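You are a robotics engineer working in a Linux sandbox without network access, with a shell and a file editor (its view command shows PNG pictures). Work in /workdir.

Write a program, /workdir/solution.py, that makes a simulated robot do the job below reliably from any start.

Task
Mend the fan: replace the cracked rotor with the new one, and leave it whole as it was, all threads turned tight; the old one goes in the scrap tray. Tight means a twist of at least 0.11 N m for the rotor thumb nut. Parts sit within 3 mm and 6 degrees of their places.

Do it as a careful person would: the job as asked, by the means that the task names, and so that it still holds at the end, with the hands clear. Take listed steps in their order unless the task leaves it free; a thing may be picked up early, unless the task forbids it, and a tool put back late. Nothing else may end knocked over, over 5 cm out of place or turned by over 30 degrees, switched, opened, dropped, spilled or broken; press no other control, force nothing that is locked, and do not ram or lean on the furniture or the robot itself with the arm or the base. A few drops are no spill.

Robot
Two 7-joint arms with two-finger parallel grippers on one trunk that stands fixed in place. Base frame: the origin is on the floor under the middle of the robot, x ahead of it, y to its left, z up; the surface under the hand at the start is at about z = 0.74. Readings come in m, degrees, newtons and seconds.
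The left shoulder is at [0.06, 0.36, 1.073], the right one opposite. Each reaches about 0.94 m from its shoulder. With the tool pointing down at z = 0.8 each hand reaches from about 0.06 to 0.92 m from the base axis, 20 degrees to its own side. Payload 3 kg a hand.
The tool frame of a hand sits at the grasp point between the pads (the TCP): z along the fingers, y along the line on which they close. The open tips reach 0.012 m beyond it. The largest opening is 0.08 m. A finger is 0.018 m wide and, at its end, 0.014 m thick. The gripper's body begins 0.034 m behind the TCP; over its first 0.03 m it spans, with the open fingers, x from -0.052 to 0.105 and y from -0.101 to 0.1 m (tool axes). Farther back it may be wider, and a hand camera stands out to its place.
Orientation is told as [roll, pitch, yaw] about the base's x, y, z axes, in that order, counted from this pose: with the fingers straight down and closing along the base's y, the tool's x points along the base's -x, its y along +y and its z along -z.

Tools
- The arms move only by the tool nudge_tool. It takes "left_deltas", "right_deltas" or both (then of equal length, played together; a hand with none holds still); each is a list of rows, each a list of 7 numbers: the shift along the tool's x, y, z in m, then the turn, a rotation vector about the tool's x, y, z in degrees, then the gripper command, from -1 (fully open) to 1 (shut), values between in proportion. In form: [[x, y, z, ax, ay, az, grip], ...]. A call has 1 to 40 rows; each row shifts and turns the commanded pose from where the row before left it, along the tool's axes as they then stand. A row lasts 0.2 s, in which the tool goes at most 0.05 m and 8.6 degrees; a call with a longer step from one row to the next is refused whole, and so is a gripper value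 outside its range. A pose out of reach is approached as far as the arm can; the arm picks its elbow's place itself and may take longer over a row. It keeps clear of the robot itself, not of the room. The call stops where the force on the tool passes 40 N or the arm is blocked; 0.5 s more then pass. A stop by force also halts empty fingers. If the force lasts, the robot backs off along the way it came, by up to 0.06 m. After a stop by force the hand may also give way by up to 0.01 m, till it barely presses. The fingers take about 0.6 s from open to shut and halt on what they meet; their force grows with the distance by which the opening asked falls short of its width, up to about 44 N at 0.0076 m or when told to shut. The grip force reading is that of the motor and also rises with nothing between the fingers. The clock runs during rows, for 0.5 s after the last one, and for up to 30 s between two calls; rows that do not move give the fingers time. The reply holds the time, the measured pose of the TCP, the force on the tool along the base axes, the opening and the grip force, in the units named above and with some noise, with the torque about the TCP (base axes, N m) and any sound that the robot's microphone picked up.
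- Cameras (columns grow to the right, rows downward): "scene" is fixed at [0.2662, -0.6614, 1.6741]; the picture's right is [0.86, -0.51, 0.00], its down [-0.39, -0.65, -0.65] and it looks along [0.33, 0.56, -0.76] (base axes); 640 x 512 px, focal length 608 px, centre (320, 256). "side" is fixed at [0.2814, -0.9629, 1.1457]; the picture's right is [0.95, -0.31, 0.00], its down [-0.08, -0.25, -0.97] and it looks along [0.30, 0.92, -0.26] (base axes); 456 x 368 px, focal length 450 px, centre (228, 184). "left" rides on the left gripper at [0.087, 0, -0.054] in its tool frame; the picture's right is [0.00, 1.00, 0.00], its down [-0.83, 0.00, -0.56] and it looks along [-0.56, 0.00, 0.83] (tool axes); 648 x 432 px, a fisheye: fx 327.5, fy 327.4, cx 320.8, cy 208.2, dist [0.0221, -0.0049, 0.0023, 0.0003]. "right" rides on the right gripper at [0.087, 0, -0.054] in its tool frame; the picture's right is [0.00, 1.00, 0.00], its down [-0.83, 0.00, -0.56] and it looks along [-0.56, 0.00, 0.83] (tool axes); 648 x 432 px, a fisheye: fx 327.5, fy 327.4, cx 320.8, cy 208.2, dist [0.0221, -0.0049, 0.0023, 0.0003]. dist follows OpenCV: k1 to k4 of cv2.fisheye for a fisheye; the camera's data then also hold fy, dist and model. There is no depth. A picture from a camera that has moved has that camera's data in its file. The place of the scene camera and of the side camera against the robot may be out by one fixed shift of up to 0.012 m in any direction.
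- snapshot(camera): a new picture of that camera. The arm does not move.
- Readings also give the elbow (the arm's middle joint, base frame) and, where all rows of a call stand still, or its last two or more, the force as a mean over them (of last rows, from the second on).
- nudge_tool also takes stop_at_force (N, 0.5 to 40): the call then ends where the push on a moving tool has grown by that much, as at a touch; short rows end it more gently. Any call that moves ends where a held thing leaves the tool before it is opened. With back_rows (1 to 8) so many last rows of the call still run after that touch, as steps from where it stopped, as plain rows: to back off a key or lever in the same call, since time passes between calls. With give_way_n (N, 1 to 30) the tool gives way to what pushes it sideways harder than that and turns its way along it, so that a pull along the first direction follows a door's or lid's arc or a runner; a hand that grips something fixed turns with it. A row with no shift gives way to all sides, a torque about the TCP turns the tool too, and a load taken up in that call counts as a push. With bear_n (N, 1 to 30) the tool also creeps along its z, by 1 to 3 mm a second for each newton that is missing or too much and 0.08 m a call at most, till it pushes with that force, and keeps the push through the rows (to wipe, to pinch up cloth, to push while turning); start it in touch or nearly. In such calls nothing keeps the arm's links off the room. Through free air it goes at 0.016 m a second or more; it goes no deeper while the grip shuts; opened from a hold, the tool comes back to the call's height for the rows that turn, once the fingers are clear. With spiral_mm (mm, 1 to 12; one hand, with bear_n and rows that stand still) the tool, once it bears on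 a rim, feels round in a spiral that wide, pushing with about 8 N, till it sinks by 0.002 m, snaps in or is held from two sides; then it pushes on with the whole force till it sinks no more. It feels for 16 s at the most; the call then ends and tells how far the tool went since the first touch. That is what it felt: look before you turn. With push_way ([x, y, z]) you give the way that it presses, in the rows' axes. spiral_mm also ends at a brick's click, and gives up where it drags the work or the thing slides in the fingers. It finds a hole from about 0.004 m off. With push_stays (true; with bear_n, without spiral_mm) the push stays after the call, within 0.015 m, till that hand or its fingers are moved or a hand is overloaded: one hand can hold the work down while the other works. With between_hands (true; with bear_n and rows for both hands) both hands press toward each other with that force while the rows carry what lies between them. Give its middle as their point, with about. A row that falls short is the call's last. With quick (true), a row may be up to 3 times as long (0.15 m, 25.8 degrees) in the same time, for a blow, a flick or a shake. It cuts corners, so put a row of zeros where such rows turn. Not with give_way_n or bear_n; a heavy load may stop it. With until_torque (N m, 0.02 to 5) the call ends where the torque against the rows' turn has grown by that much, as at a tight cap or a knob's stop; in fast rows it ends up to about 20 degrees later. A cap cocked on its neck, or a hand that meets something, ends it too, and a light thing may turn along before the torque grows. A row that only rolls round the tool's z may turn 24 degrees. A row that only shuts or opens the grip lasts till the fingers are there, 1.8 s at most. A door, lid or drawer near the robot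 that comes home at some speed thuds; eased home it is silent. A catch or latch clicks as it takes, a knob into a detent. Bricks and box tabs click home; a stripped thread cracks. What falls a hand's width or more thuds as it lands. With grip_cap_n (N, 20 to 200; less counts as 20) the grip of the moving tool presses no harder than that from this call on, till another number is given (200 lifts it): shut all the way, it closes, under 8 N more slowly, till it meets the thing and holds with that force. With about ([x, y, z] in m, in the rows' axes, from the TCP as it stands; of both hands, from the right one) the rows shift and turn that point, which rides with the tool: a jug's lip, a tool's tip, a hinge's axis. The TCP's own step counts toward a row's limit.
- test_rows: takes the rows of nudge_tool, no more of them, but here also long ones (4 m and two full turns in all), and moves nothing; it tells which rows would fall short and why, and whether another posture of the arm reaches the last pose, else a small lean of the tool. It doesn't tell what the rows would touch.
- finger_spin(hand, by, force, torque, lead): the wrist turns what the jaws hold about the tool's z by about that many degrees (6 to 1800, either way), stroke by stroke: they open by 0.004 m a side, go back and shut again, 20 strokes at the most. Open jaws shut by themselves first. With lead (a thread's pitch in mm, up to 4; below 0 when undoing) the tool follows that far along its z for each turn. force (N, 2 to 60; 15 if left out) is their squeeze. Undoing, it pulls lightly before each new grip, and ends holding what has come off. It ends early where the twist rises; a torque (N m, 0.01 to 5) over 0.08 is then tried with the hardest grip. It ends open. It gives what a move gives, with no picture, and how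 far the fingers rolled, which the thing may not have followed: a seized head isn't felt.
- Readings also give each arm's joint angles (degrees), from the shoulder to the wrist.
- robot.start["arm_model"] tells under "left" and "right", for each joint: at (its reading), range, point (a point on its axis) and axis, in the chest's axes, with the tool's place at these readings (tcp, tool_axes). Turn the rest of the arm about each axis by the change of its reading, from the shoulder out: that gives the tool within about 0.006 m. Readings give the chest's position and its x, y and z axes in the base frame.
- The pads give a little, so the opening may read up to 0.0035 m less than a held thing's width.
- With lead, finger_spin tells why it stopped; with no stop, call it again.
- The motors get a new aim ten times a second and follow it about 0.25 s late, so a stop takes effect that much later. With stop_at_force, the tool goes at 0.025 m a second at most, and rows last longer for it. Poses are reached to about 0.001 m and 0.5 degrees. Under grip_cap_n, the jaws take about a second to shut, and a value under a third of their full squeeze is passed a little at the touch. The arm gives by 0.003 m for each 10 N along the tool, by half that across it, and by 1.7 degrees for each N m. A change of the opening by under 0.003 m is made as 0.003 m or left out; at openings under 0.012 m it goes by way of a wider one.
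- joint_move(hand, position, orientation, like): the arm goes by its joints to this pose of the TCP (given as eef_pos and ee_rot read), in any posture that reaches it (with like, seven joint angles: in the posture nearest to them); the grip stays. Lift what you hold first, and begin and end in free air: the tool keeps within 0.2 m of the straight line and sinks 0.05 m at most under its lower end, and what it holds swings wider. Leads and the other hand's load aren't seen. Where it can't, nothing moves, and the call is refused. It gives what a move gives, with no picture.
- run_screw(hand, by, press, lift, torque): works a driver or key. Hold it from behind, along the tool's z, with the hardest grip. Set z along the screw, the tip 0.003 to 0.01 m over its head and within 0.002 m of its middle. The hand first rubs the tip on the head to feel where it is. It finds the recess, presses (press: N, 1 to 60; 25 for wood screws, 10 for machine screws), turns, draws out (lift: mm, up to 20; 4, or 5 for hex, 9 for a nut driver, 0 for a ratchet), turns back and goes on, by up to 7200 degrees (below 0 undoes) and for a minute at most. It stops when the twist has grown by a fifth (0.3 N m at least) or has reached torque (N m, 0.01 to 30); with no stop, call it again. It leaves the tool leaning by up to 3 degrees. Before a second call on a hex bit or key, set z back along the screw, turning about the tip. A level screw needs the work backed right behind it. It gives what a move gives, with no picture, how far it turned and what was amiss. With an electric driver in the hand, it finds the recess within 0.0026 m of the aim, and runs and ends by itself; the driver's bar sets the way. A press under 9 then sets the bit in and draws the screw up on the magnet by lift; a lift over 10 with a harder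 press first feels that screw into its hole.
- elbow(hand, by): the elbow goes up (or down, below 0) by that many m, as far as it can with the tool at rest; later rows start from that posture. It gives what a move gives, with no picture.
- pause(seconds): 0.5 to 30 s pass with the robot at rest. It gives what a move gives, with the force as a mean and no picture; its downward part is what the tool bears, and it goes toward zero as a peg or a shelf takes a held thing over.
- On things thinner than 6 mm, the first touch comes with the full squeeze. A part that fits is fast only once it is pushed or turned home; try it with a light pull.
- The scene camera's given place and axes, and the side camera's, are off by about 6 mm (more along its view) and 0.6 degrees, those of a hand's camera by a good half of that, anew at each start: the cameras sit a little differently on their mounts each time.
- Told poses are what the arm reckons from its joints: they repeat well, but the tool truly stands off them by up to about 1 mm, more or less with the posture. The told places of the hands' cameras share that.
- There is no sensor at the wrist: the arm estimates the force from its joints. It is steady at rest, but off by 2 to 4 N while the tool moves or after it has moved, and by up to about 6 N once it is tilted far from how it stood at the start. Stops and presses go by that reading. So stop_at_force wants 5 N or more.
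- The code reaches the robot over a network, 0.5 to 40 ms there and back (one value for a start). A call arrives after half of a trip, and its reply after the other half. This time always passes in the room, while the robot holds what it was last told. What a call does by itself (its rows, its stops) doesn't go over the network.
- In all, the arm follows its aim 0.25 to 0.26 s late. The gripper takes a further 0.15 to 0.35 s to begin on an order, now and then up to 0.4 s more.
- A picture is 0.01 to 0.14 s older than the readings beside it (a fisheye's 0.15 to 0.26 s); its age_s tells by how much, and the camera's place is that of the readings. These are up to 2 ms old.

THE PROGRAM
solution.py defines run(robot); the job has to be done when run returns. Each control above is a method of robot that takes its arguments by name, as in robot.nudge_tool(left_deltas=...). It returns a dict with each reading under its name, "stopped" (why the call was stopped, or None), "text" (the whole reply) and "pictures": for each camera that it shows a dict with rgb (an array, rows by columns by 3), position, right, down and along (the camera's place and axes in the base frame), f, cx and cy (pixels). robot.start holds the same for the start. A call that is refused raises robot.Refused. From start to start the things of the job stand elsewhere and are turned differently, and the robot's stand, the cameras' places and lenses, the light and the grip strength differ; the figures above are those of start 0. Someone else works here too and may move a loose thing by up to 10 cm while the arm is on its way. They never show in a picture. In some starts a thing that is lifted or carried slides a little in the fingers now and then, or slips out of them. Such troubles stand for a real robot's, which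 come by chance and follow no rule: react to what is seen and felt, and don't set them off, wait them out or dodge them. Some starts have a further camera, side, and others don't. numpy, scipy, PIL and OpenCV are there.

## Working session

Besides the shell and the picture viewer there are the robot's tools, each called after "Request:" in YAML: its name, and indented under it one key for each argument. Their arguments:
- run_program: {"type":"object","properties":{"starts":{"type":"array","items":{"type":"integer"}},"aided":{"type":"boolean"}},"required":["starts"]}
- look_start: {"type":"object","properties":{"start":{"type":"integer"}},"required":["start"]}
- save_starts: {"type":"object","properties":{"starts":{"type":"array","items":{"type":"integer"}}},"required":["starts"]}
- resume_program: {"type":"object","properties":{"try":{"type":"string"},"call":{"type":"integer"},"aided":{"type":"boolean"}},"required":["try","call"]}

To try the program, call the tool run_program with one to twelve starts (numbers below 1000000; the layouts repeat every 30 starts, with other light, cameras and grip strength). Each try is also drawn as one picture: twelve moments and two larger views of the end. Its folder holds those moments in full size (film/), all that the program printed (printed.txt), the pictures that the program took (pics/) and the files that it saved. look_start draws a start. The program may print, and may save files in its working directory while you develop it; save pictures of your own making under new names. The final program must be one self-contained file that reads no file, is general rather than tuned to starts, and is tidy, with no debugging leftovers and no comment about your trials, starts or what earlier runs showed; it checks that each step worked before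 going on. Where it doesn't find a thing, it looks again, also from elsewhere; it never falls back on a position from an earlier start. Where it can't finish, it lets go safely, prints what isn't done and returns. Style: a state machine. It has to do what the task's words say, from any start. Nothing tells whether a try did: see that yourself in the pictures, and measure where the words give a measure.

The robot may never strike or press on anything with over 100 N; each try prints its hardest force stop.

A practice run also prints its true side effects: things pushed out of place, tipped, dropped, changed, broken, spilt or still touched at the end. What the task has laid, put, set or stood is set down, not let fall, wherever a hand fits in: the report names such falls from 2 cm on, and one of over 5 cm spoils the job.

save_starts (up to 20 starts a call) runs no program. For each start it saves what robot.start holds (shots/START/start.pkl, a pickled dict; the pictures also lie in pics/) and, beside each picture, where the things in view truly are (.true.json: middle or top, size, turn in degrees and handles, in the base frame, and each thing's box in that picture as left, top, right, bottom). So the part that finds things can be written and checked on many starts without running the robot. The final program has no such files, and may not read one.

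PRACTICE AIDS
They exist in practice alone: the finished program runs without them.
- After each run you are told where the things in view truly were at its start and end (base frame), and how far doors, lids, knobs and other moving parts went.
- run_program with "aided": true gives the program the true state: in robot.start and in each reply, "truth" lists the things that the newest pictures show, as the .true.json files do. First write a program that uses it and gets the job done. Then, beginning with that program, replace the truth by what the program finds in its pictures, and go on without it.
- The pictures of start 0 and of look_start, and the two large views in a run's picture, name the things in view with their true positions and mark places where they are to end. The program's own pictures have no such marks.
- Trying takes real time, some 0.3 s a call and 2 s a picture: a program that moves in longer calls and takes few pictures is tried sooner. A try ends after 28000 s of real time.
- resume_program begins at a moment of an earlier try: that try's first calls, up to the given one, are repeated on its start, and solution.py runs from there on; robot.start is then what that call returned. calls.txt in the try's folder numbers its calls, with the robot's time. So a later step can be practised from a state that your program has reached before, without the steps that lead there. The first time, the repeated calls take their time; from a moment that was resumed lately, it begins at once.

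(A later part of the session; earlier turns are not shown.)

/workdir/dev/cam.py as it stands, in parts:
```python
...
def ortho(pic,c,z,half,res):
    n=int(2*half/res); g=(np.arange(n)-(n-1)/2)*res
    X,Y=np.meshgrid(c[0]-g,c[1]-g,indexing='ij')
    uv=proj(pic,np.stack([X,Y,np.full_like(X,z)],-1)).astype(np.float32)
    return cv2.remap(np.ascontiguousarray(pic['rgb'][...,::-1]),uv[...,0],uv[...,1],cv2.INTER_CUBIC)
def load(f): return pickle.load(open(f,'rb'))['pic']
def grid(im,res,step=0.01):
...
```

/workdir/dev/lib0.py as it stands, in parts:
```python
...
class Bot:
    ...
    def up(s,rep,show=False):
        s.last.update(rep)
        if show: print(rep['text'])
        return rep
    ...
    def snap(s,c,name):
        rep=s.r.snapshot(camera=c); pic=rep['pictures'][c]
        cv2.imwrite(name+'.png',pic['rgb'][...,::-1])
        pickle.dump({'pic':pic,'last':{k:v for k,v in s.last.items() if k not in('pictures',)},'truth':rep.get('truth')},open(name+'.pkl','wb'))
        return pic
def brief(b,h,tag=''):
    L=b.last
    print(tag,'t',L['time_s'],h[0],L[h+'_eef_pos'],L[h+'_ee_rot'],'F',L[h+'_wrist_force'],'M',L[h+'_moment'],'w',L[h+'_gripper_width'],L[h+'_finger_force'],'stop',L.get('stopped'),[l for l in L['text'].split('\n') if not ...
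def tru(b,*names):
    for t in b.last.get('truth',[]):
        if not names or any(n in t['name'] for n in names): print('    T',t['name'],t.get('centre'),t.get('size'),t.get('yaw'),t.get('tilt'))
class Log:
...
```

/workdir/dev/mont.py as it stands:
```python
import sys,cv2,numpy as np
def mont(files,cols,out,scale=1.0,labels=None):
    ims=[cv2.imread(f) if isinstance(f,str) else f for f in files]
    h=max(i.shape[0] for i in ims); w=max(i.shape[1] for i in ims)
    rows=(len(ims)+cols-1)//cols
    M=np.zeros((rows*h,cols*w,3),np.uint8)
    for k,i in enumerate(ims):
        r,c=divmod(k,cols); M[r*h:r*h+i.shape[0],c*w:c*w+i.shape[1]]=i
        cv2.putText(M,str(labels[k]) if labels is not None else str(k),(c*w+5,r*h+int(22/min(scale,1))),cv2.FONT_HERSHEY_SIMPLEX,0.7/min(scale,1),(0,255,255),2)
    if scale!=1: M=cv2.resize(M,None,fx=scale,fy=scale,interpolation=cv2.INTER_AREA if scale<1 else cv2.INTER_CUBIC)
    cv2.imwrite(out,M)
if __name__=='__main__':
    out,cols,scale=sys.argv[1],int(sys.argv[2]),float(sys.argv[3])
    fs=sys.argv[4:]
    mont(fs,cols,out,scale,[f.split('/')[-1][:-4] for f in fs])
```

View /workdir/dev/m.png

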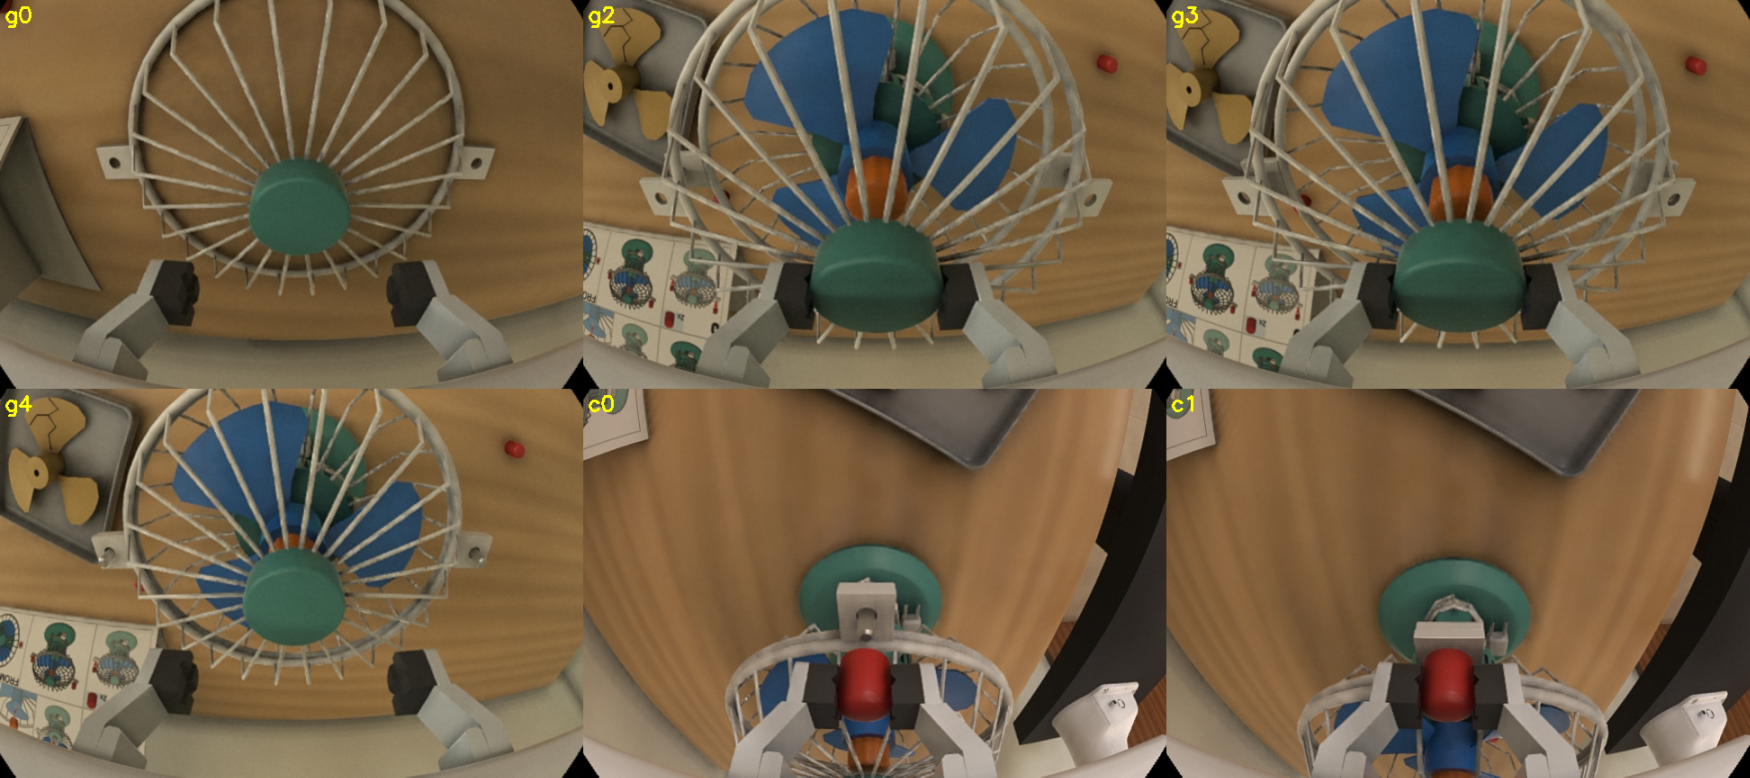

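```bash
cd /workdir; tail -1 runs/013_start0/calls.txt; sed -i "s/'time_s','left joints','right joints'))\])/'time_s','left joints','right joints','stops so'))])/" dev/lib0.py; cat > dev/e12.py <<'E'
def run(robot):
    robot=Log(robot); b=Bot(robot); h='left'; o='right'
    for i in range(8):
        r=b.up(robot.nudge_tool(right_deltas=[[0,0,0.0015,0,0,0,1]])); brief(b,o); print('      ',r['left_eef_pos'],r['left_wrist_force'])
        if b.last['right_wrist_force'][2]>30 or 'heard' in r['text']: break
    b.snap(o,'c1'); tru(b,'clip','table')
    for i in range(8):
        r=b.up(robot.nudge_tool(right_deltas=[[0,0,-0.003,0,0,0,1]])); brief(b,o)
        if 'heard' in r['text']: break
    tru(b,'clip','table')
E
cat dev/lib0.py dev/e12.py > solution.py
```

```text
230 634.3 s snapshot
```

Request:
resume_program:
  try: "013_start0"
  call: 230
  aided: true

```text
start 0: the program ran to its end; ended at 639 s after 8 calls; force stops 0; side effects: tfan guard is still touched; tfan clip1 is still touched; picture: runs/014_start0/film.png
truly, at the start (base frame, m): new rotor middle [0.675, 0.338, 0.757], turned -151.0 degrees; fan guard middle [0.51, 0.05, 0.912], turned -90.0 degrees; rotor thumb nut middle [0.51, 0.05, 0.904], turned -90.0 degrees; guard clip middle [0.51, 0.168, 0.897], turned -90.0 degrees; guard clip middle [0.51, -0.068, 0.897], turned -90.0 degrees; cracked rotor middle [0.51, 0.043, 0.877], turned -90.0 degrees; tfan scrap top [0.465, -0.232, 0.744], turned -119.0 degrees; table fan middle [0.51, 0.05, 0.823], turned -90.0 degrees
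truly, at the end (base frame, m): new rotor middle [0.504, 0.045, 0.877], turned -152.0 degrees; fan guard middle [0.51, 0.048, 0.912], turned -91.0 degrees; rotor thumb nut middle [0.51, 0.049, 0.904], turned 35.0 degrees; guard clip middle [0.45, 0.3, 0.75], turned -90.0 degrees; guard clip middle [0.509, -0.07, 0.908], turned -92.0 degrees; cracked rotor middle [0.464, -0.238, 0.761], turned -84.0 degrees; tfan scrap top [0.465, -0.232, 0.744], turned -119.0 degrees; table fan middle [0.51, 0.049, 0.823], turned -91.0 degrees; scrap tray middle [0.465, -0.232, 0.751], turned -119.0 degrees; leaflet middle [0.798, -0.358, 0.873], turned -93.0 degrees
 t 635.0 r [0.51, -0.0683, 0.9037] [-0.4, -0.3, 90.0] F [-5.0, 0.1, 16.6] M [-0.35, -0.13, 0.18] w 0.0171 44.3 stop None ['heard: snap']
       [0.5108, 0.0494, 0.9418] [-1.8, 1.3, 18.7]
    T guard clip [0.45, 0.3, 0.75] [0.018, 0.018, 0.02] -90.0 0
    T guard clip [0.51, -0.069, 0.897] [0.018, 0.018, 0.02] -91.0 1
    T table fan [0.51, 0.049, 0.823] [0.26, 0.208, 0.166] -90.0 0
 t 635.8 r [0.51, -0.0683, 0.9037] [-0.4, -0.3, 90.0] F [-1.2, 2.9, 8.2] M [-0.36, -0.19, 0.16] w 0.0171 44.2 stop None []
 t 636.5 r [0.51, -0.0682, 0.9037] [-0.4, -0.4, 90.0] F [0.9, 4.0, 1.4] M [-0.29, -0.3, 0.19] w 0.0171 43.4 stop None []
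 t 637.3 r [0.51, -0.0681, 0.9038] [-0.3, -0.2, 90.0] F [3.6, 4.7, -6.0] M [-0.17, -0.25, 0.13] w 0.0171 44.1 stop None []
 t 638.0 r [0.5098, -0.0682, 0.9038] [-0.2, -0.1, 90.0] F [5.5, 6.3, -12.1] M [-0.1, -0.25, 0.12] w 0.0171 44.1 stop None []
 t 638.7 r [0.5086, -0.0686, 0.9039] [0.1, 0.0, 90.0] F [2.9, 6.5, -19.6] M [0.12, -0.26, 0.14] w 0.0171 44.1 stop None []
 t 639.4 r [0.5089, -0.0695, 0.9142] [-0.1, 0.1, 90.0] F [-0.8, 0.7, -4.4] M [-0.32, -0.01, -0.09] w 0.0171 43.8 stop None ['heard: pop']
    T guard clip [0.45, 0.3, 0.75] [0.018, 0.018, 0.02] -90.0 0
    T guard clip [0.509, -0.07, 0.908] [0.018, 0.018, 0.02] -92.0 0
    T table fan [0.51, 0.049, 0.823] [0.26, 0.208, 0.166] -91.0 0
```

```bash
cd /workdir
cd dev; python3 -c "
from cam import *; from mont import mont; import json,glob
ims=[]
for s in [0,7,9,10,23,27,28,29]:
    d=pickle.load(open(f'../shots/{s}/start.pkl','rb'))
    c=[t for f in glob.glob(f'../shots/{s}/pics/*.true.json') for t in json.load(open(f))['things'] if t['name']=='fan guard'][0]['centre']
    ims.append(grid(ortho(d['pictures']['scene'],c,0.74,0.8,0.004),0.004,0.1))
mont(ims,4,'m.png',1)
"
```

```text
(no output)
```

View /workdir/dev/m.png

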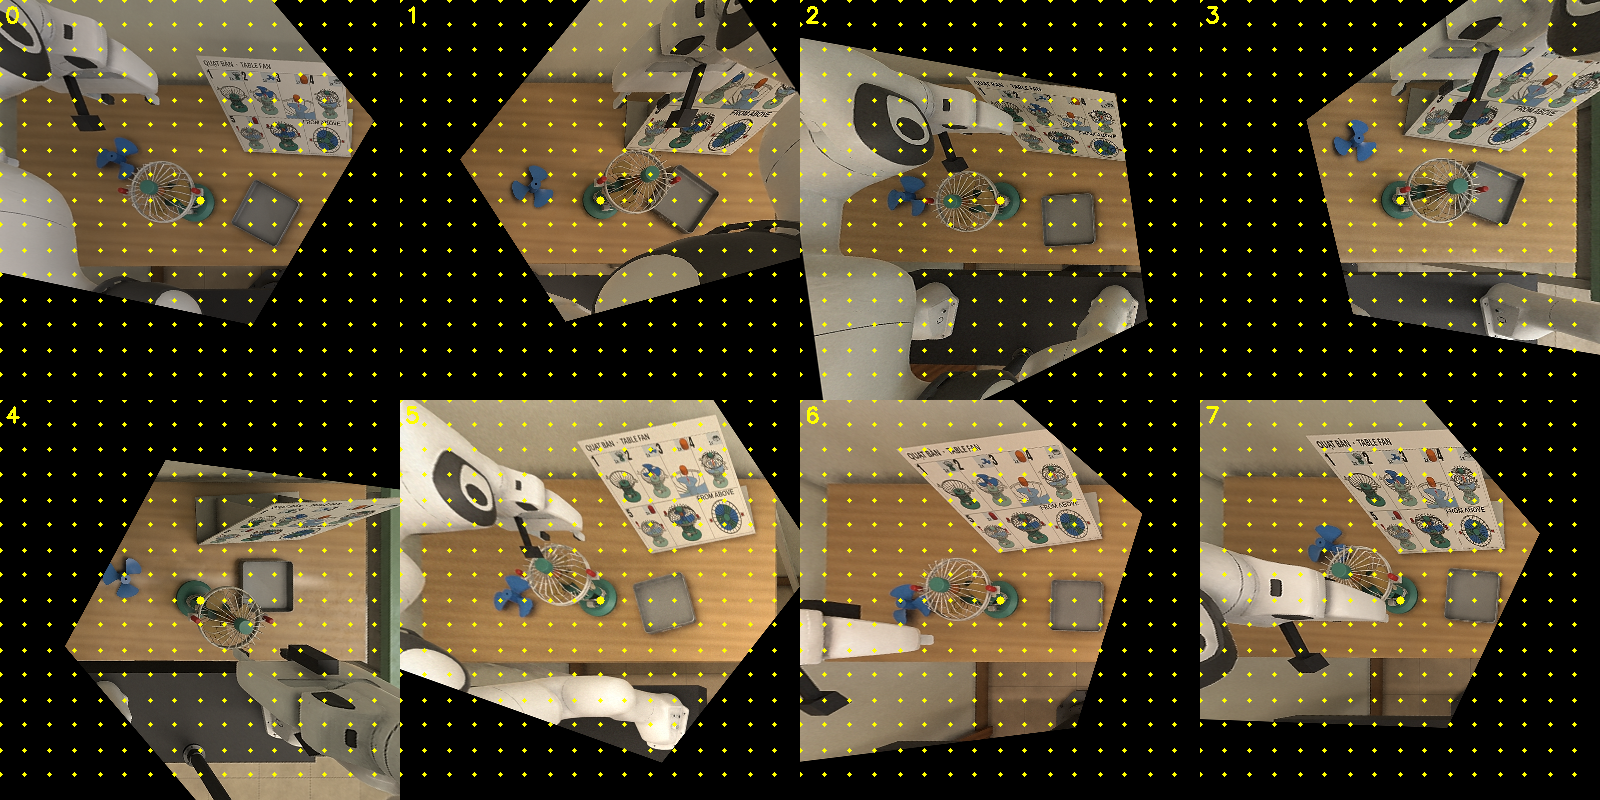

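```bash
cd /workdir
cat > dev/log.py <<'E'

import json as _json
class _Log:
    def __init__(s,r):
        s.r=r; s.start=r.start; s.Refused=r.Refused; s.n=0; s.f=open('log.txt','w'); s.j=open('log.jsonl','w'); s.tag=''; s.dump('start',{},r.start)
    def dump(s,name,a,rep):
        d={k:v for k,v in rep.items() if k not in('pictures','text','arm_model')}; d.update(n=s.n,call=name,args=a,tag=s.tag)
        s.j.write(_json.dumps(d,default=lambda o:np.asarray(o).tolist())+'\n'); s.j.flush()
    def note(s,*a): s.tag=' '.join(map(str,a)); print('#',s.tag,file=s.f); s.f.flush()
    def __getattr__(s,name):
        def call(**k):
            s.n+=1
            hs=[h for h in('left','right') if h+'_deltas' in k or k.get('hand')==h]
            a={x:(v if not x.endswith('deltas') else (len(v),np.round(np.sum(v,0)[:6],4).tolist(),round(v[-1][6],2))) for x,v in k.items()}
            print(s.n,name[:5],*[f'{x[:5]}={v}' for x,v in a.items()],file=s.f); s.f.flush()
            rep=getattr(s.r,name)(**k)
            s.dump(name,a,rep)
            if name!='snapshot':
                for h in hs:
                    if h+'_eef_pos' in rep: print('    t',rep['time_s'],h[0],rep[h+'_eef_pos'],rep[h+'_ee_rot'],'F',rep[h+'_wrist_force'],'Mz',rep[h+'_moment'][2],'w',rep[h+'_gripper_width'],rep[h+'_finger_force'],file=s.f)
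                for l in rep['text'].split('\n'):
                    if not any(l.startswith(k) for k in('left_','right_','chest','time_s','left joints','right joints','stops so')): print('    !',l,file=s.f)
            s.f.flush()
            return rep
        return call
_run=run
def run(robot):
    global _LOG
    _LOG=_Log(robot)
    _run(_LOG)
E
cat > dev/t1.py <<'E'
import math
import numpy as np
from scipy.spatial.transform import Rotation as Rot
DOWN=np.diag([-1.,1.,-1.]); P=np.array
def rz(a): return Rot.from_euler('z',a,degrees=True).as_matrix()
def down(yaw=0,lean=0): return rz(yaw)@Rot.from_euler('y',lean,degrees=True).as_matrix()@DOWN
class Hand:
    def __init__(s,job,name):
        s.job=job; s.name=name; s.side=1 if name=='left' else -1; s.grip=-1.; s.resync()
    def rd(s,k): return s.job.last[s.name+'_'+k]
    def pose(s): return P(s.rd('eef_pos')),Rot.from_euler('xyz',s.rd('ee_rot'),degrees=True).as_matrix()@DOWN
    def resync(s): s.p,s.R=s.pose(); s.n=0
    def yaw(s,R):
        y=math.degrees(math.atan2(-R[0,1],R[1,1])); return (y+90*s.side+180)%360-180-90*s.side
    def rows(s,p,R,step):
        dy=s.yaw(R)-s.yaw(s.R); rest=Rot.from_matrix(s.R.T@rz(-dy)@R).as_rotvec(degrees=True)
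        n=max(1,math.ceil(np.linalg.norm(p-s.p)/step),math.ceil((abs(dy)+np.linalg.norm(rest))/8)); out=[];Rc=s.R
        for i in range(1,n+1):
            Rn=rz(dy*i/n)@s.R@Rot.from_rotvec(rest*i/n,degrees=True).as_matrix()
            out.append([*map(float,Rc.T@(p-s.p)/n),*map(float,Rot.from_matrix(Rc.T@Rn).as_rotvec(degrees=True)),s.grip]); Rc=Rn
        return out
    def send(s,rows,**k): return s.job.call('nudge_tool',**{s.name+'_deltas':rows},**k)
    def move(s,p,R=None,step=0.04,w=None,**k):
        p=P(p,float); R=s.R if R is None else R
        if w is not None: s.grip=1-2*w/0.08
        rows=s.rows(p,R,step)
        for i in range(0,len(rows),40):
            rep=s.send(rows[i:i+40],**k)
            if rep['stopped'] or 'out of reach' in rep['text']: s.resync(); return False
        mp,mR=s.pose(); g=1/(s.n+1); s.n=min(s.n+1,3)
        if np.linalg.norm(mp-p)>0.002: g=1; s.n=1
        s.p=p+g*(mp-p); s.R=R@Rot.from_rotvec(g*Rot.from_matrix(R.T@mR).as_rotvec()).as_matrix()
        return True
    def z(s,z,**k): return s.move([s.p[0],s.p[1],z],**k)
    def travel(s,p,R,w=None,top=0.99):
        if s.p[2]<top-0.005: s.z(top)
        s.move([p[0],p[1],max(top,p[2])],R,w=w)
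        if p[2]<top: s.move(p,R)
    def jaws(s,w):
        s.grip=1-2*w/0.08; s.send([[0]*6+[s.grip]]); return s.rd('gripper_width')
    def bear(s,n,**k):
        r=s.send([[0]*6+[s.grip]]*8,bear_n=n,**k); s.resync(); return r
    def snap(s,tag): s.job.robot.note('snap',tag); s.job.call('snapshot',camera=s.name)
class Job:
    def __init__(s,robot):
        s.robot=robot; s.last=dict(robot.start); s.T={}; s.clips=[]; s.see(robot.start)
        s.L=Hand(s,'left'); s.Rr=Hand(s,'right')
    def see(s,rep):
        for t in rep.get('truth',[]):
            if t['name']!='guard clip': s.T[t['name']]=t
        c=[t for t in rep.get('truth',[]) if t['name']=='guard clip']
        if c: s.clips=c
    def call(s,name,**k):
        rep=getattr(s.robot,name)(**k); s.last.update(rep); s.see(rep); return rep
    def at(s,name,near=None):
        t=s.T[name] if name!='clip' else min(s.clips,key=lambda t:np.linalg.norm(P(t['centre'][:2])-near[:2]))
        c=P(t.get('centre',t.get('top')),float)
        if name.endswith(' rotor'): a=math.radians(t['yaw']); c-=0.0065*P([math.cos(a),math.sin(a),0])
        s.tilt=t.get('tilt',0); return c
    def fan(s): return s.at('table fan')[:2],s.T['table fan']['yaw']+90
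    def pin(s,h):
        c,y=s.fan(); return c+(rz(y)@[0,0.118*h.side,0])[:2]
    def inhand(s,h,name,tag):
        h.snap(tag); p,R=h.pose(); o=R.T@(s.at(name,p)-p); w=h.rd('gripper_width')
        print(f"{s.last['time_s']:6.1f} {tag:18s} in hand {np.round(o*1000,1)} tilt {s.tilt} w {w}")
        if w<0.01 or np.linalg.norm(o)>0.05: s.call('snapshot',camera='scene'); print('LOST',s.at(name,p),s.tilt); raise StopIteration
        return R@o
    def park(s,h):
        c,_=s.fan(); h.travel([min(c[0],0.5),c[1]+0.4*h.side,1.03],down(0),w=0.06)
    def hold(s,h):
        R=down(-90*h.side); c,_=s.fan(); h.travel([*c,0.99],R,w=0.065); h.snap('knob'); c=s.at('fan guard')[:2]
        h.move([*c,0.96],R); h.move([*c,0.942],R,step=0.01); h.jaws(0); h.bear(24,push_stays=True)
    def unhold(s,h):
        h.z(h.p[2]+0.008,step=0.004); h.jaws(0.065); h.z(0.99)
    def put(s,h,name,xy,z,R,w):
        h.travel([*xy,z+0.04],R); s.inhand(h,name,name+' over spot'); h.z(z+0.01); h.z(z-0.012,step=0.002,stop_at_force=5); h.jaws(w); h.z(h.p[2]+0.05); h.snap(name+' set down')
    def take(s,h,name,near,z,R,w):
        h.travel([*near[:2],0.95],R,w=w); h.snap(name+' far'); c=s.at(name,near)
        if np.linalg.norm(c[:2]-near[:2])>0.004: print('MOVED',name,c[:2]-near[:2])
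        for i in range(3):
            h.move([*c[:2],z+0.045],R); h.snap(name+' near'); d=s.at(name,c)
            if np.linalg.norm(d-c)<0.003: break
            print('MOVED late',name,d-c); c=d
        h.move([*c[:2],z],R,step=0.015,stop_at_force=8); h.jaws(0); s.inhand(h,name,name+' gripped'); h.z(z+0.05); s.inhand(h,name,name+' lifted')
    def insert(s,h,name,xy,R,zover,zin,zhome):
        h.travel([*xy(),zover+0.02],R); o=s.inhand(h,name,name+' over fan')
        h.move([*(xy()-o[:2]),zover],R,step=0.01); s.inhand(h,name,name+' aimed')
        h.z(zhome-0.004,step=0.003,stop_at_force=6)
        if h.p[2]>zin:
            print('   caught at',h.p[2]); h.bear(8,spiral_mm=4); h.z(zhome-0.004,step=0.003,stop_at_force=6)
        print('   in at',h.p[2])
    def spot(s,h,rad,taken,lo=0.27):
        c,_=s.fan(); best=None
        for x in np.arange(-0.25+rad+0.03,0.3,0.02):
            for y in np.arange(0.1,0.68-rad,0.02):
                q=c+[x,y*h.side]
                if np.linalg.norm(q-[0.06,0.36*h.side])>0.7 or np.linalg.norm(q-[0.06,0.36*h.side])<0.28 or math.hypot(x,y)<lo or (h.side<0 and x>0.0): continue
                cl=min([np.linalg.norm(q-o)-r-rad for o,r in taken]+[x+0.25-rad,0.7-y-rad]); sc=min(cl,0.07)-0.1*math.hypot(x,y)
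                if best is None or sc>best[0]: best=(sc,q)
        taken.append((best[1],rad)); return best[1]
    def go(s):
        L,R=s.L,s.Rr
        for h,o in((L,R),(R,L)):
            c,_=s.fan() if 'table fan' in s.T else (s.at('fan guard')[:2],0)
            if h is L: o.move([c[0]-0.05,c[1]-0.35,1.1],down(0)); o.snap('survey')
            h.travel([c[0]-0.05,c[1]+0.35*h.side,1.1],down(0)); h.snap('survey')
            for yaw,z in((0,1.03),(50,0.985),(0,0.985),(-50,0.985),(-120*h.side,1.01)):
                h.move([*c,z],down(yaw)); h.snap('calib')
            s.park(h)
        taken=[(s.at('new rotor')[:2],0.085),(s.at('tfan scrap')[:2],0.135)]
        sp={'guard':s.spot(L,0.13,taken,0.3),'nut':s.spot(L,0.015,taken),L:s.spot(L,0.01,taken),R:s.spot(R,0.01,taken)}
        for h,o in((R,L),(L,R)):
            s.hold(o); Rr=down(-90*h.side); q=s.pin(h)
            h.travel([q[0],q[1]+0.06*h.side,0.96],Rr,w=0.04); h.move([*q,0.94],Rr); h.snap('clip on pin'); h.move([*q,0.903],Rr,step=0.015); h.jaws(0); s.inhand(h,'clip','clip gripped')
            h.z(0.935,step=0.003); print('   ','pop' in s.last['text']); s.inhand(h,'clip','clip pulled'); h.move([q[0],q[1]+0.06*h.side,0.96])
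            s.put(h,'clip',sp[h],0.756,down(0),0.04); s.unhold(o); s.park(o)
        s.park(R); c,_=s.fan(); G=down(0)
        L.travel([*c,0.99],G,w=0.065); L.snap('guard on fan'); L.move([*c,0.942],G,step=0.015); L.jaws(0); s.inhand(L,'fan guard','guard gripped'); L.z(0.97,step=0.005); s.inhand(L,'fan guard','guard lifted')
        s.put(L,'fan guard',sp['guard'],0.799,G,0.065)
        L.travel([*c,0.95],G,w=0.05); L.snap('nut on fan'); c,_=s.fan(); L.move([*c,0.910],G,step=0.015)
        for i in range(8):
            r=s.call('finger_spin',hand='left',by=-720,lead=-1.25); L.resync()
            if 'come off' in r['text']: break
            L.grip=1-2*L.rd('gripper_width')/0.08; L.move([*s.fan()[0],s.at('rotor thumb nut')[2]+0.006],down(L.yaw(L.R)))
        L.jaws(0); s.inhand(L,'rotor thumb nut','nut off'); L.z(0.95); s.put(L,'rotor thumb nut',sp['nut'],0.756,G,0.05); s.park(L)
        R.travel([*c,0.94],G,w=0.055); R.snap('old rotor'); c,_=s.fan(); R.move([*c,0.8935],G,step=0.015); R.jaws(0); s.inhand(R,'cracked rotor','old gripped'); R.z(0.95,step=0.006); s.inhand(R,'cracked rotor','old lifted')
        t=s.at('tfan scrap'); R.travel([*t[:2],0.9],G); R.snap('tray'); print('tray moved',s.at('tfan scrap')-t); s.put(R,'cracked rotor',s.at('tfan scrap')[:2],0.7775,G,0.055); s.park(R)
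        L.travel([*c,0.95],G,w=0.055); L.snap('bare shaft')
        s.take(L,'new rotor',taken[0][0],0.7735,G,0.055); s.insert(L,'new rotor',lambda:s.fan()[0],G,0.948,0.92,0.8935); L.jaws(0.055); L.z(0.95); L.snap('rotor fitted')
        s.take(L,'rotor thumb nut',sp['nut'],0.756,G,0.05); s.insert(L,'rotor thumb nut',lambda:s.fan()[0],G,0.93,0.9215,0.918)
        for i in range(6):
            r=s.call('finger_spin',hand='left',by=720,lead=1.25); L.resync(); print('   ',r['stopped'],s.at('rotor thumb nut'),s.T['rotor thumb nut']['yaw'],s.fan())
            L.grip=1-2*L.rd('gripper_width')/0.08; L.move([*s.fan()[0],s.at('rotor thumb nut')[2]+0.006],down(L.yaw(L.R)))
            if 'stopped' in r['text']: break
        L.move(L.p,down(20)); L.jaws(0); y0=s.fan()[1]
        for i in range(12):
            L.move(L.p,down(20-4*(i+1))); L.snap('tighten'); print('    tight',i,s.T['rotor thumb nut']['yaw'],s.fan()[1],L.rd('moment')[2])
            if abs(s.fan()[1]-y0)>=2: break
        L.jaws(0.05); L.z(0.96); L.move(L.p,G); L.snap('nut fitted')
        s.take(L,'fan guard',sp['guard'],0.799,G,0.065); dy=s.T['fan guard']['yaw']+90
        s.insert(L,'fan guard',lambda:s.fan()[0],down(s.fan()[1]-dy),0.966,0.946,0.942); L.jaws(0.065); L.z(0.99); L.snap('guard fitted')
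        for h,o in((R,L),(L,R)):
            Rr=down(-90*h.side); s.take(h,'clip',sp[h],0.756,G,0.04); s.hold(o); q=s.pin(h); h.travel([q[0],q[1]+0.06*h.side,0.96],Rr); h.move([*q,0.945],Rr); d=s.inhand(h,'clip','clip over pin')
            h.move([*(q-d[:2]),0.925],step=0.01); h.snap('clip aimed'); h.z(0.898,step=0.003,stop_at_force=6)
            if h.p[2]>0.909: print('   caught',h.p[2]); h.bear(8,spiral_mm=4)
            for i in range(10):
                r=h.send([[0,0,0.0015,0,0,0,1]])
                if 'snap' in r['text'] or h.rd('wrist_force')[2]>32: break
            print('    push',i,'snap' in r['text'],h.rd('wrist_force'),h.pose()[0]); h.send([[0,0,-0.0015*(i+1),0,0,0,1]]); h.resync(); h.jaws(0.04); h.z(0.94); h.snap('clip fitted'); s.park(h); s.unhold(o); s.park(o)
def run(robot):
    try: Job(robot).go()
    except StopIteration: pass
E
cat dev/t1.py dev/log.py > solution.py
```

```text
(no output)
```

Request:
run_program:
  starts: [1,28]
  aided: true

```text
start 1: the program ran to its end; ended at 783 s after 329 calls; force stops 0; side effects: none; picture: runs/015_start1/film.png
truly, at the start (base frame, m): new rotor middle [0.69, 0.392, 0.757], turned -14.0 degrees; fan guard middle [0.56, 0.05, 0.912], turned -90.0 degrees; rotor thumb nut middle [0.56, 0.05, 0.904], turned -90.0 degrees; guard clip middle [0.56, 0.168, 0.897], turned -90.0 degrees; guard clip middle [0.56, -0.068, 0.897], turned -90.0 degrees; cracked rotor middle [0.56, 0.043, 0.877], turned -90.0 degrees; tfan scrap top [0.578, -0.269, 0.744], turned -88.0 degrees; table fan middle [0.56, 0.05, 0.823], turned -90.0 degrees; scrap tray middle [0.578, -0.269, 0.751], turned -88.0 degrees
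truly, at the end (base frame, m): new rotor middle [0.566, 0.048, 0.877], turned -21.0 degrees; fan guard middle [0.553, 0.051, 0.912], turned -93.0 degrees; rotor thumb nut middle [0.56, 0.05, 0.904], turned -166.0 degrees; guard clip middle [0.574, 0.167, 0.897], turned -90.0 degrees; guard clip middle [0.547, -0.067, 0.897], turned -91.0 degrees; cracked rotor middle [0.578, -0.275, 0.761], turned -90.0 degrees; tfan scrap top [0.578, -0.269, 0.744], turned -88.0 degrees; scrap tray middle [0.578, -0.269, 0.751], turned -88.0 degrees; leaflet middle [0.858, -0.276, 0.873], turned -98.0 degrees
 spot     in hand [-0.9 -0.5  5.4] tilt 0 w 0.0172
 116.8 guard gripped      in hand [-0.9  0.3 30.1] tilt 0 w 0.0425
 118.5 guard lifted       in hand [-0.7  0.2 29.9] tilt 0 w 0.0425
 124.0 fan guard over spot in hand [-1.3 -0.5 36.5] tilt 0 w 0.0416
 349.3 nut off            in hand [-0.3  0.3  6.2] tilt 0 w 0.0273
 354.5 rotor thumb nut over spot in hand [ 0.6 -0.1  6.2] tilt 0 w 0.0266
 370.0 old gripped        in hand [ 0.1  0.4 17.1] tilt 0 w 0.0372
 372.5 old lifted         in hand [ 1.   0.1 16.3] tilt 0 w 0.0372
tray moved [0. 0. 0.]
 381.6 cracked rotor over spot in hand [ 0.   0.3 17.5] tilt 0 w 0.0372
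 405.1 new rotor gripped  in hand [ 0.3 -0.2 16.6] tilt 0 w 0.0363
 406.0 new rotor lifted   in hand [ 0.7  0.3 16.1] tilt 0 w 0.0363
 410.7 new rotor over fan in hand [ 0.2 -0.3 20.1] tilt 0 w 0.0363
 411.9 new rotor aimed    in hand [ 0.  -0.2 20.3] tilt 0 w 0.0363
   in at 0.8976
 427.3 rotor thumb nut gripped in hand [ 0.3 -0.4  5.8] tilt 0 w 0.0264
 428.2 rotor thumb nut lifted in hand [ 0.4 -0.3  6. ] tilt 0 w 0.0264
 434.2 rotor thumb nut over fan in hand [0.9 0.4 6.8] tilt 0 w 0.0264
 435.9 rotor thumb nut aimed in hand [0.  0.1 6.1] tilt 0 w 0.0264
   in at 0.9204
    None [0.561 0.05  0.91 ] 71.0 (array([0.561, 0.05 ]), 0.0)
    None [0.561 0.05  0.908] 73.0 (array([0.561, 0.05 ]), 0.0)
    None [0.56  0.05  0.905] 72.0 (array([0.56, 0.05]), 0.0)
    it turns too hard, or the strokes slip, at about 0.45 N m [0.56  0.05  0.904] -161.0 (array([0.56, 0.05]), -5.0)
    tight 0 -164.0 -5.0 0.45
    tight 1 -164.0 -5.0 0.23
    tight 2 -164.0 -5.0 0.15
    tight 3 -164.0 -5.0 0.31
    tight 4 -164.0 -5.0 0.35
    tight 5 -166.0 -7.0 0.32
 656.9 fan guard gripped  in hand [ 0.4 -0.5 29.1] tilt 0 w 0.0422
 657.9 fan guard lifted   in hand [ 0.2 -0.  28.8] tilt 0 w 0.0422
 663.3 fan guard over fan in hand [ 0.2  0.6 34.8] tilt 0 w 0.0418
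 664.4 fan guard aimed    in hand [-0.3 -0.2 35.2] tilt 0 w 0.0418
   caught at 0.9629
   in at 0.9626
 694.8 clip gripped       in hand [ 0.6 -0.2  6.4] tilt 0 w 0.0172
 695.7 clip lifted        in hand [ 0.3 -0.3  6.3] tilt 0 w 0.0172
 712.0 clip over pin      in hand [1.1 0.1 6.4] tilt 0 w 0.0172
    push 7 True [0.1, -7.2, 27.1] [ 0.5462 -0.0666  0.9036]
 743.0 clip gripped       in hand [-0.  -0.5  5.9] tilt 0 w 0.0172
 743.9 clip lifted        in hand [-0.1  0.4  5.5] tilt 0 w 0.0172
 761.2 clip over pin      in hand [-0.6 -0.1  6. ] tilt 0 w 0.0172
    push 7 True [-8.0, 3.1, 24.8] [0.5741 0.1677 0.9031]

start 28: the program ran to its end; ended at 778 s after 330 calls; force stops 0; side effects: none; picture: runs/015_start28/film.png
truly, at the start (base frame, m): new rotor middle [0.733, 0.352, 0.757], turned 145.0 degrees; fan guard middle [0.76, 0.0, 0.912], turned -90.0 degrees; rotor thumb nut middle [0.76, 0.0, 0.904], turned -90.0 degrees; guard clip middle [0.76, 0.118, 0.897], turned -90.0 degrees; guard clip middle [0.76, -0.118, 0.897], turned -90.0 degrees; cracked rotor middle [0.76, -0.006, 0.877], turned -90.0 degrees; tfan scrap top [0.734, -0.315, 0.744], turned -92.0 degrees; table fan middle [0.76, 0.0, 0.823], turned -90.0 degrees
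truly, at the end (base frame, m): new rotor middle [0.755, 0.003, 0.877], turned 138.0 degrees; fan guard middle [0.761, -0.001, 0.912], turned -101.0 degrees; rotor thumb nut middle [0.761, -0.001, 0.904], turned -91.0 degrees; guard clip middle [0.783, 0.115, 0.897], turned -89.0 degrees; guard clip middle [0.738, -0.117, 0.899], turned -90.0 degrees; cracked rotor middle [0.734, -0.322, 0.761], turned -90.0 degrees; tfan scrap top [0.734, -0.315, 0.744], turned -92.0 degrees; scrap tray middle [0.734, -0.315, 0.751], turned -92.0 degrees
0.4 6. ] tilt 0 w 0.017
    True
 100.0 clip pulled        in hand [0.4 0.1 5.5] tilt 0 w 0.017
 106.1 clip over spot     in hand [ 0.5 -0.1  5.1] tilt 0 w 0.017
 127.3 guard gripped      in hand [-1.9  0.2 29.3] tilt 0 w 0.0422
 129.0 guard lifted       in hand [-2.2  0.1 29.5] tilt 0 w 0.0422
 134.4 fan guard over spot in hand [-2.5 -0.4 29.2] tilt 0 w 0.0422
 366.1 nut off            in hand [-0.3 -0.2  5.2] tilt 0 w 0.0269
 371.6 rotor thumb nut over spot in hand [-1.1 -0.4  6.1] tilt 1 w 0.0269
 387.3 old gripped        in hand [ 0.2 -0.6 17.1] tilt 0 w 0.0372
 389.8 old lifted         in hand [-0.7 -0.2 16.9] tilt 0 w 0.0372
tray moved [0. 0. 0.]
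 397.6 cracked rotor over spot in hand [ 0.4 -0.7 16.7] tilt 0 w 0.0372
 420.0 new rotor gripped  in hand [-0.3 -0.7 15.7] tilt 4 w 0.0371
 420.9 new rotor lifted   in hand [-0.8  0.1 15.8] tilt 4 w 0.0371
 425.8 new rotor over fan in hand [-0.  -0.1 15.7] tilt 4 w 0.0371
 426.9 new rotor aimed    in hand [-0.2 -0.7 15.6] tilt 4 w 0.0371
   caught at 0.9357
   in at 0.8926
 446.6 rotor thumb nut gripped in hand [ 0.  -0.4  5.6] tilt 0 w 0.0269
 447.6 rotor thumb nut lifted in hand [-0.1 -0.6  5.5] tilt 0 w 0.0269
 452.1 rotor thumb nut over fan in hand [ 0.5 -0.   5.8] tilt 0 w 0.0269
 453.0 rotor thumb nut aimed in hand [ 0.1 -0.7  5.7] tilt 0 w 0.0269
   in at 0.9193
    None [0.76 0.   0.91] 81.0 (array([0.76, 0.  ]), 0.0)
    None [0.76  0.    0.907] 77.0 (array([0.76, 0.  ]), 0.0)
    None [0.76  0.    0.905] 74.0 (array([0.76, 0.  ]), 0.0)
    it turns too hard, or the strokes slip, at about 0.54 N m [0.76  0.    0.904] -83.0 (array([0.76, 0.  ]), -7.0)
    tight 0 -87.0 -8.0 0.28
    tight 1 -90.0 -10.0 0.58
 662.1 fan guard gripped  in hand [ 0.  -0.5 29.8] tilt 0 w 0.0421
 663.0 fan guard lifted   in hand [ 0.7 -0.5 30.4] tilt 0 w 0.0421
 668.5 fan guard over fan in hand [ 1.1 -0.1 29.7] tilt 0 w 0.0421
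 669.4 fan guard aimed    in hand [ 0.3 -0.2 29.8] tilt 0 w 0.0421
   in at 0.9422
 681.7 clip gripped       in hand [ 0.2 -0.7  5.7] tilt 0 w 0.017
 682.7 clip lifted        in hand [-0.2 -0.6  5.3] tilt 0 w 0.017
 698.6 clip over pin      in hand [ 0.5 -0.1  5.5] tilt 0 w 0.017
    push 9 False [-3.1, -1.8, 26.5] [ 0.7385 -0.1161  0.9041]
 733.0 clip gripped       in hand [0.4 0.3 6.2] tilt 0 w 0.017
 734.0 clip lifted        in hand [1.2 0.2 6.5] tilt 0 w 0.017
 751.2 clip over pin      in hand [1.  0.2 6.3] tilt 0 w 0.017
   caught 0.9131
    push 9 False [-7.5, 3.1, 24.3] [0.7829 0.1138 0.9045]
```

```bash
cd /workdir
grep -n -B1 -A1 'heard: snap' runs/015_start28/log.txt | cut -c1-170; awk '/clip aimed/{c++} c>=1' runs/015_start28/log.txt | grep -E '^    [t!]' | sed -n '1,14p;33,47p' | cut -c1-150; echo; awk '/fan guard aimed/{c++} c>=1' runs/015_start1/log.txt | head -14 | cut -c1-190
```

```text
674-    t 764.7 l [0.7826, 0.1141, 0.9037] [0.4, -0.1, -90.0] F [3.5, -0.8, -1.9] Mz 0.16 w 0.017 51.2
675:    ! heard: snap
676-321 nudge left_=(1, [0.0, 0.0, 0.0, 0.0, 0.0, 0.0], 0.0)
    t 702.8 r [0.7376, -0.1168, 0.9046] [0.1, 0.1, 89.9] F [2.7, 1.1, 0.0] Mz 0.1 w 0.017 50.7
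    ! stopped in row 10 (right hand): the force on the tool changed by as much as was asked; the commanded pose now lies on the row's line, as far alo
    t 703.5 r [0.7376, -0.1167, 0.9044] [0.0, 0.1, 89.9] F [1.8, 0.5, 3.1] Mz 0.11 w 0.017 51.4
    t 704.2 r [0.7375, -0.1167, 0.9044] [0.0, 0.0, 89.9] F [1.1, 0.2, 5.0] Mz 0.11 w 0.017 51.4
    t 704.9 r [0.7375, -0.1165, 0.9043] [-0.1, 0.0, 89.9] F [0.2, -0.4, 8.6] Mz 0.1 w 0.017 51.3
    t 705.6 r [0.7376, -0.1163, 0.9043] [-0.1, 0.0, 89.9] F [0.0, -0.6, 10.5] Mz 0.11 w 0.017 50.9
    t 706.3 r [0.7381, -0.116, 0.9042] [-0.2, 0.0, 89.9] F [-0.8, -1.3, 14.0] Mz 0.1 w 0.017 51.4
    t 707.0 r [0.7383, -0.116, 0.9042] [-0.2, -0.1, 89.9] F [0.0, 0.2, 15.4] Mz 0.12 w 0.017 51.0
    t 707.7 r [0.7384, -0.1161, 0.9042] [-0.3, -0.1, 89.9] F [-0.8, -0.4, 19.1] Mz 0.11 w 0.017 50.7
    t 708.4 r [0.7385, -0.1161, 0.9042] [-0.3, -0.1, 89.9] F [-1.2, -0.9, 20.6] Mz 0.09 w 0.017 50.9
    t 709.1 r [0.7385, -0.1161, 0.9041] [-0.3, -0.1, 89.9] F [-2.6, -1.5, 24.5] Mz 0.11 w 0.017 50.6
    t 709.8 r [0.7385, -0.1161, 0.9041] [-0.4, -0.1, 89.9] F [-3.1, -1.8, 26.5] Mz 0.11 w 0.017 51.0
    t 710.5 r [0.7379, -0.1163, 0.9044] [0.1, 0.1, 89.9] F [1.5, 0.0, 1.5] Mz 0.09 w 0.017 51.0
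    t 711.6 r [0.7376, -0.1163, 0.9041] [0.0, 0.1, 89.9] F [0.3, 0.4, 0.1] Mz 0.09 w 0.0401 0.1
    t 743.4 r [0.7598, -0.0001, 0.942] [-0.1, -0.1, 89.9] F [-0.8, -2.6, 23.3] Mz 0.01 w 0.042 51.0
    t 745.6 l [0.5897, 0.2992, 0.9892] [-0.1, -0.1, 0.2] F [-0.6, -0.6, -0.1] Mz 0.11 w 0.017 51.1
    t 748.5 l [0.782, 0.173, 0.9895] [0.3, 0.1, -90.1] F [1.4, 1.0, -0.1] Mz 0.09 w 0.017 51.1
    t 749.3 l [0.7826, 0.1738, 0.9606] [0.2, 0.2, -90.0] F [1.2, -0.8, -0.4] Mz 0.07 w 0.017 50.9
    t 751.2 l [0.7828, 0.114, 0.9443] [0.1, 0.3, -90.0] F [1.4, 0.5, -2.1] Mz 0.09 w 0.017 51.2
    t 752.4 l [0.782, 0.1134, 0.9251] [0.1, 0.2, -90.0] F [1.0, 2.0, 0.9] Mz 0.16 w 0.017 50.4
    t 754.3 l [0.7827, 0.1137, 0.9131] [0.1, 0.3, -90.0] F [1.2, -1.3, 0.1] Mz 0.2 w 0.017 51.3
    ! stopped in row 7 (left hand): the force on the tool changed by as much as was asked; the commanded pose now lies on the row's line, as far along
    t 756.9 l [0.7823, 0.1139, 0.9049] [0.2, 0.1, -90.0] F [0.0, 0.1, 1.2] Mz 0.2 w 0.017 50.9
    ! the left tool went since the first touch: [-0.0002, 0.0002, -0.0083]
    ! stopped in row 8 (left hand): it sank and bears again, or is held from two sides; the commanded pose is now the measured one
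    t 757.6 l [0.7825, 0.1139, 0.9049] [0.3, 0.1, -90.0] F [-0.8, 0.5, 2.3] Mz 0.2 w 0.017 50.7
    t 758.4 l [0.7824, 0.1139, 0.9048] [0.5, 0.1, -90.0] F [0.5, -0.1, 4.9] Mz 0.2 w 0.017 50.9
    t 759.0 l [0.7825, 0.114, 0.9048] [0.5, 0.0, -90.0] F [0.0, 0.1, 6.5] Mz 0.2 w 0.017 51.1
    t 759.8 l [0.7825, 0.114, 0.9048] [0.5, 0.0, -89.9] F [-1.2, 0.7, 9.9] Mz 0.2 w 0.017 51.1

# snap fan guard aimed
239 snaps camer=left
240 nudge left_=(10, [0.0, -0.0, 0.028, 0.0, 0.0, 0.0], 1.0) stop_=6
    t 665.6 l [0.5593, 0.0491, 0.9629] [0.0, 0.0, -10.3] F [-1.2, -2.4, 0.5] Mz -0.07 w 0.0418 34.8
    ! stopped in row 4 (left hand): the force on the tool changed by as much as was asked; the commanded pose now lies on the row's line, as far along as the tool got
241 nudge left_=(8, [0.0, 0.0, 0.0, 0.0, 0.0, 0.0], 1.0) bear_=8 spira=4
    t 682.8 l [0.5596, 0.0497, 0.9624] [0.0, -0.3, -10.5] F [-2.4, -1.4, 7.6] Mz -0.09 w 0.0418 34.6
    ! the left tool went since the first touch: [0.0006, 0.0008, -0.0005]
242 nudge left_=(9, [0.0001, 0.0, 0.0244, 0.0, 0.0, 0.0], 1.0) stop_=6
    t 683.8 l [0.5604, 0.0507, 0.9626] [-0.1, 0.0, -10.2] F [-0.5, -0.5, 0.2] Mz 0.18 w 0.0418 34.5
    ! stopped in row 3 (left hand): the force on the tool changed by as much as was asked; the commanded pose now lies on the row's line, as far along as the tool got
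243 nudge left_=(1, [0.0, 0.0, 0.0, 0.0, 0.0, 0.0], -0.62)
    t 685.1 l [0.5596, 0.0513, 0.9624] [-0.1, -0.1, -10.2] F [0.1, -0.6, 0.4] Mz 0.26 w 0.0647 0.1
244 nudge left_=(1, [0.0, -0.0, -0.0274, 0.0, 0.0, 0.0], -0.62)
```

```bash
cd /workdir
python3 - <<'E'
s=open('/workdir/dev/t1.py').read()
s=s.replace("class Hand:","import builtins\ndef print(*a): builtins.print(*a,file=_PF); _PF.flush()\n_PF=open('prints.txt','w')\nclass Hand:")
s=s.replace("for i in range(10):\n                r=h.send","for i in range(20):\n                r=h.send").replace("[2]>32","[2]>35")
s=s.replace("0.7735,G","0.7755,G").replace("0.8935],G","0.8955],G").replace("0.7775,G","0.7795,G")
s=s.replace("""tilt {s.tilt} w {w}")""","""tilt {s.tilt} yaw {s.T[name]['yaw']-h.yaw(R) if name in s.T else 0:.0f} w {w}")""")
s=s.replace("h.move([*(xy()-o[:2]),zover],R,step=0.01); s.inhand","""
        dz=-o[2]-{'fan guard':0.030,'new rotor':0.0185,'rotor thumb nut':0.006}[name]; zover+=dz; zin+=dz; zhome+=dz
        if name=='fan guard': R=down(h.yaw(h.R)+s.T['table fan']['yaw']-s.T[name]['yaw'])
        h.move([*(xy()-o[:2]),zover],R,step=0.01); s.inhand""".lstrip('\n').lstrip())
s=s.replace("G,0.948,0.92,0.8935","G,0.95,0.92,0.8955")
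open('/workdir/dev/t1.py','w').write(s)
E
cat dev/t1.py dev/log.py > solution.py; python3 -c "import ast;ast.parse(open('solution.py').read())"
```

```text
(no output)
```

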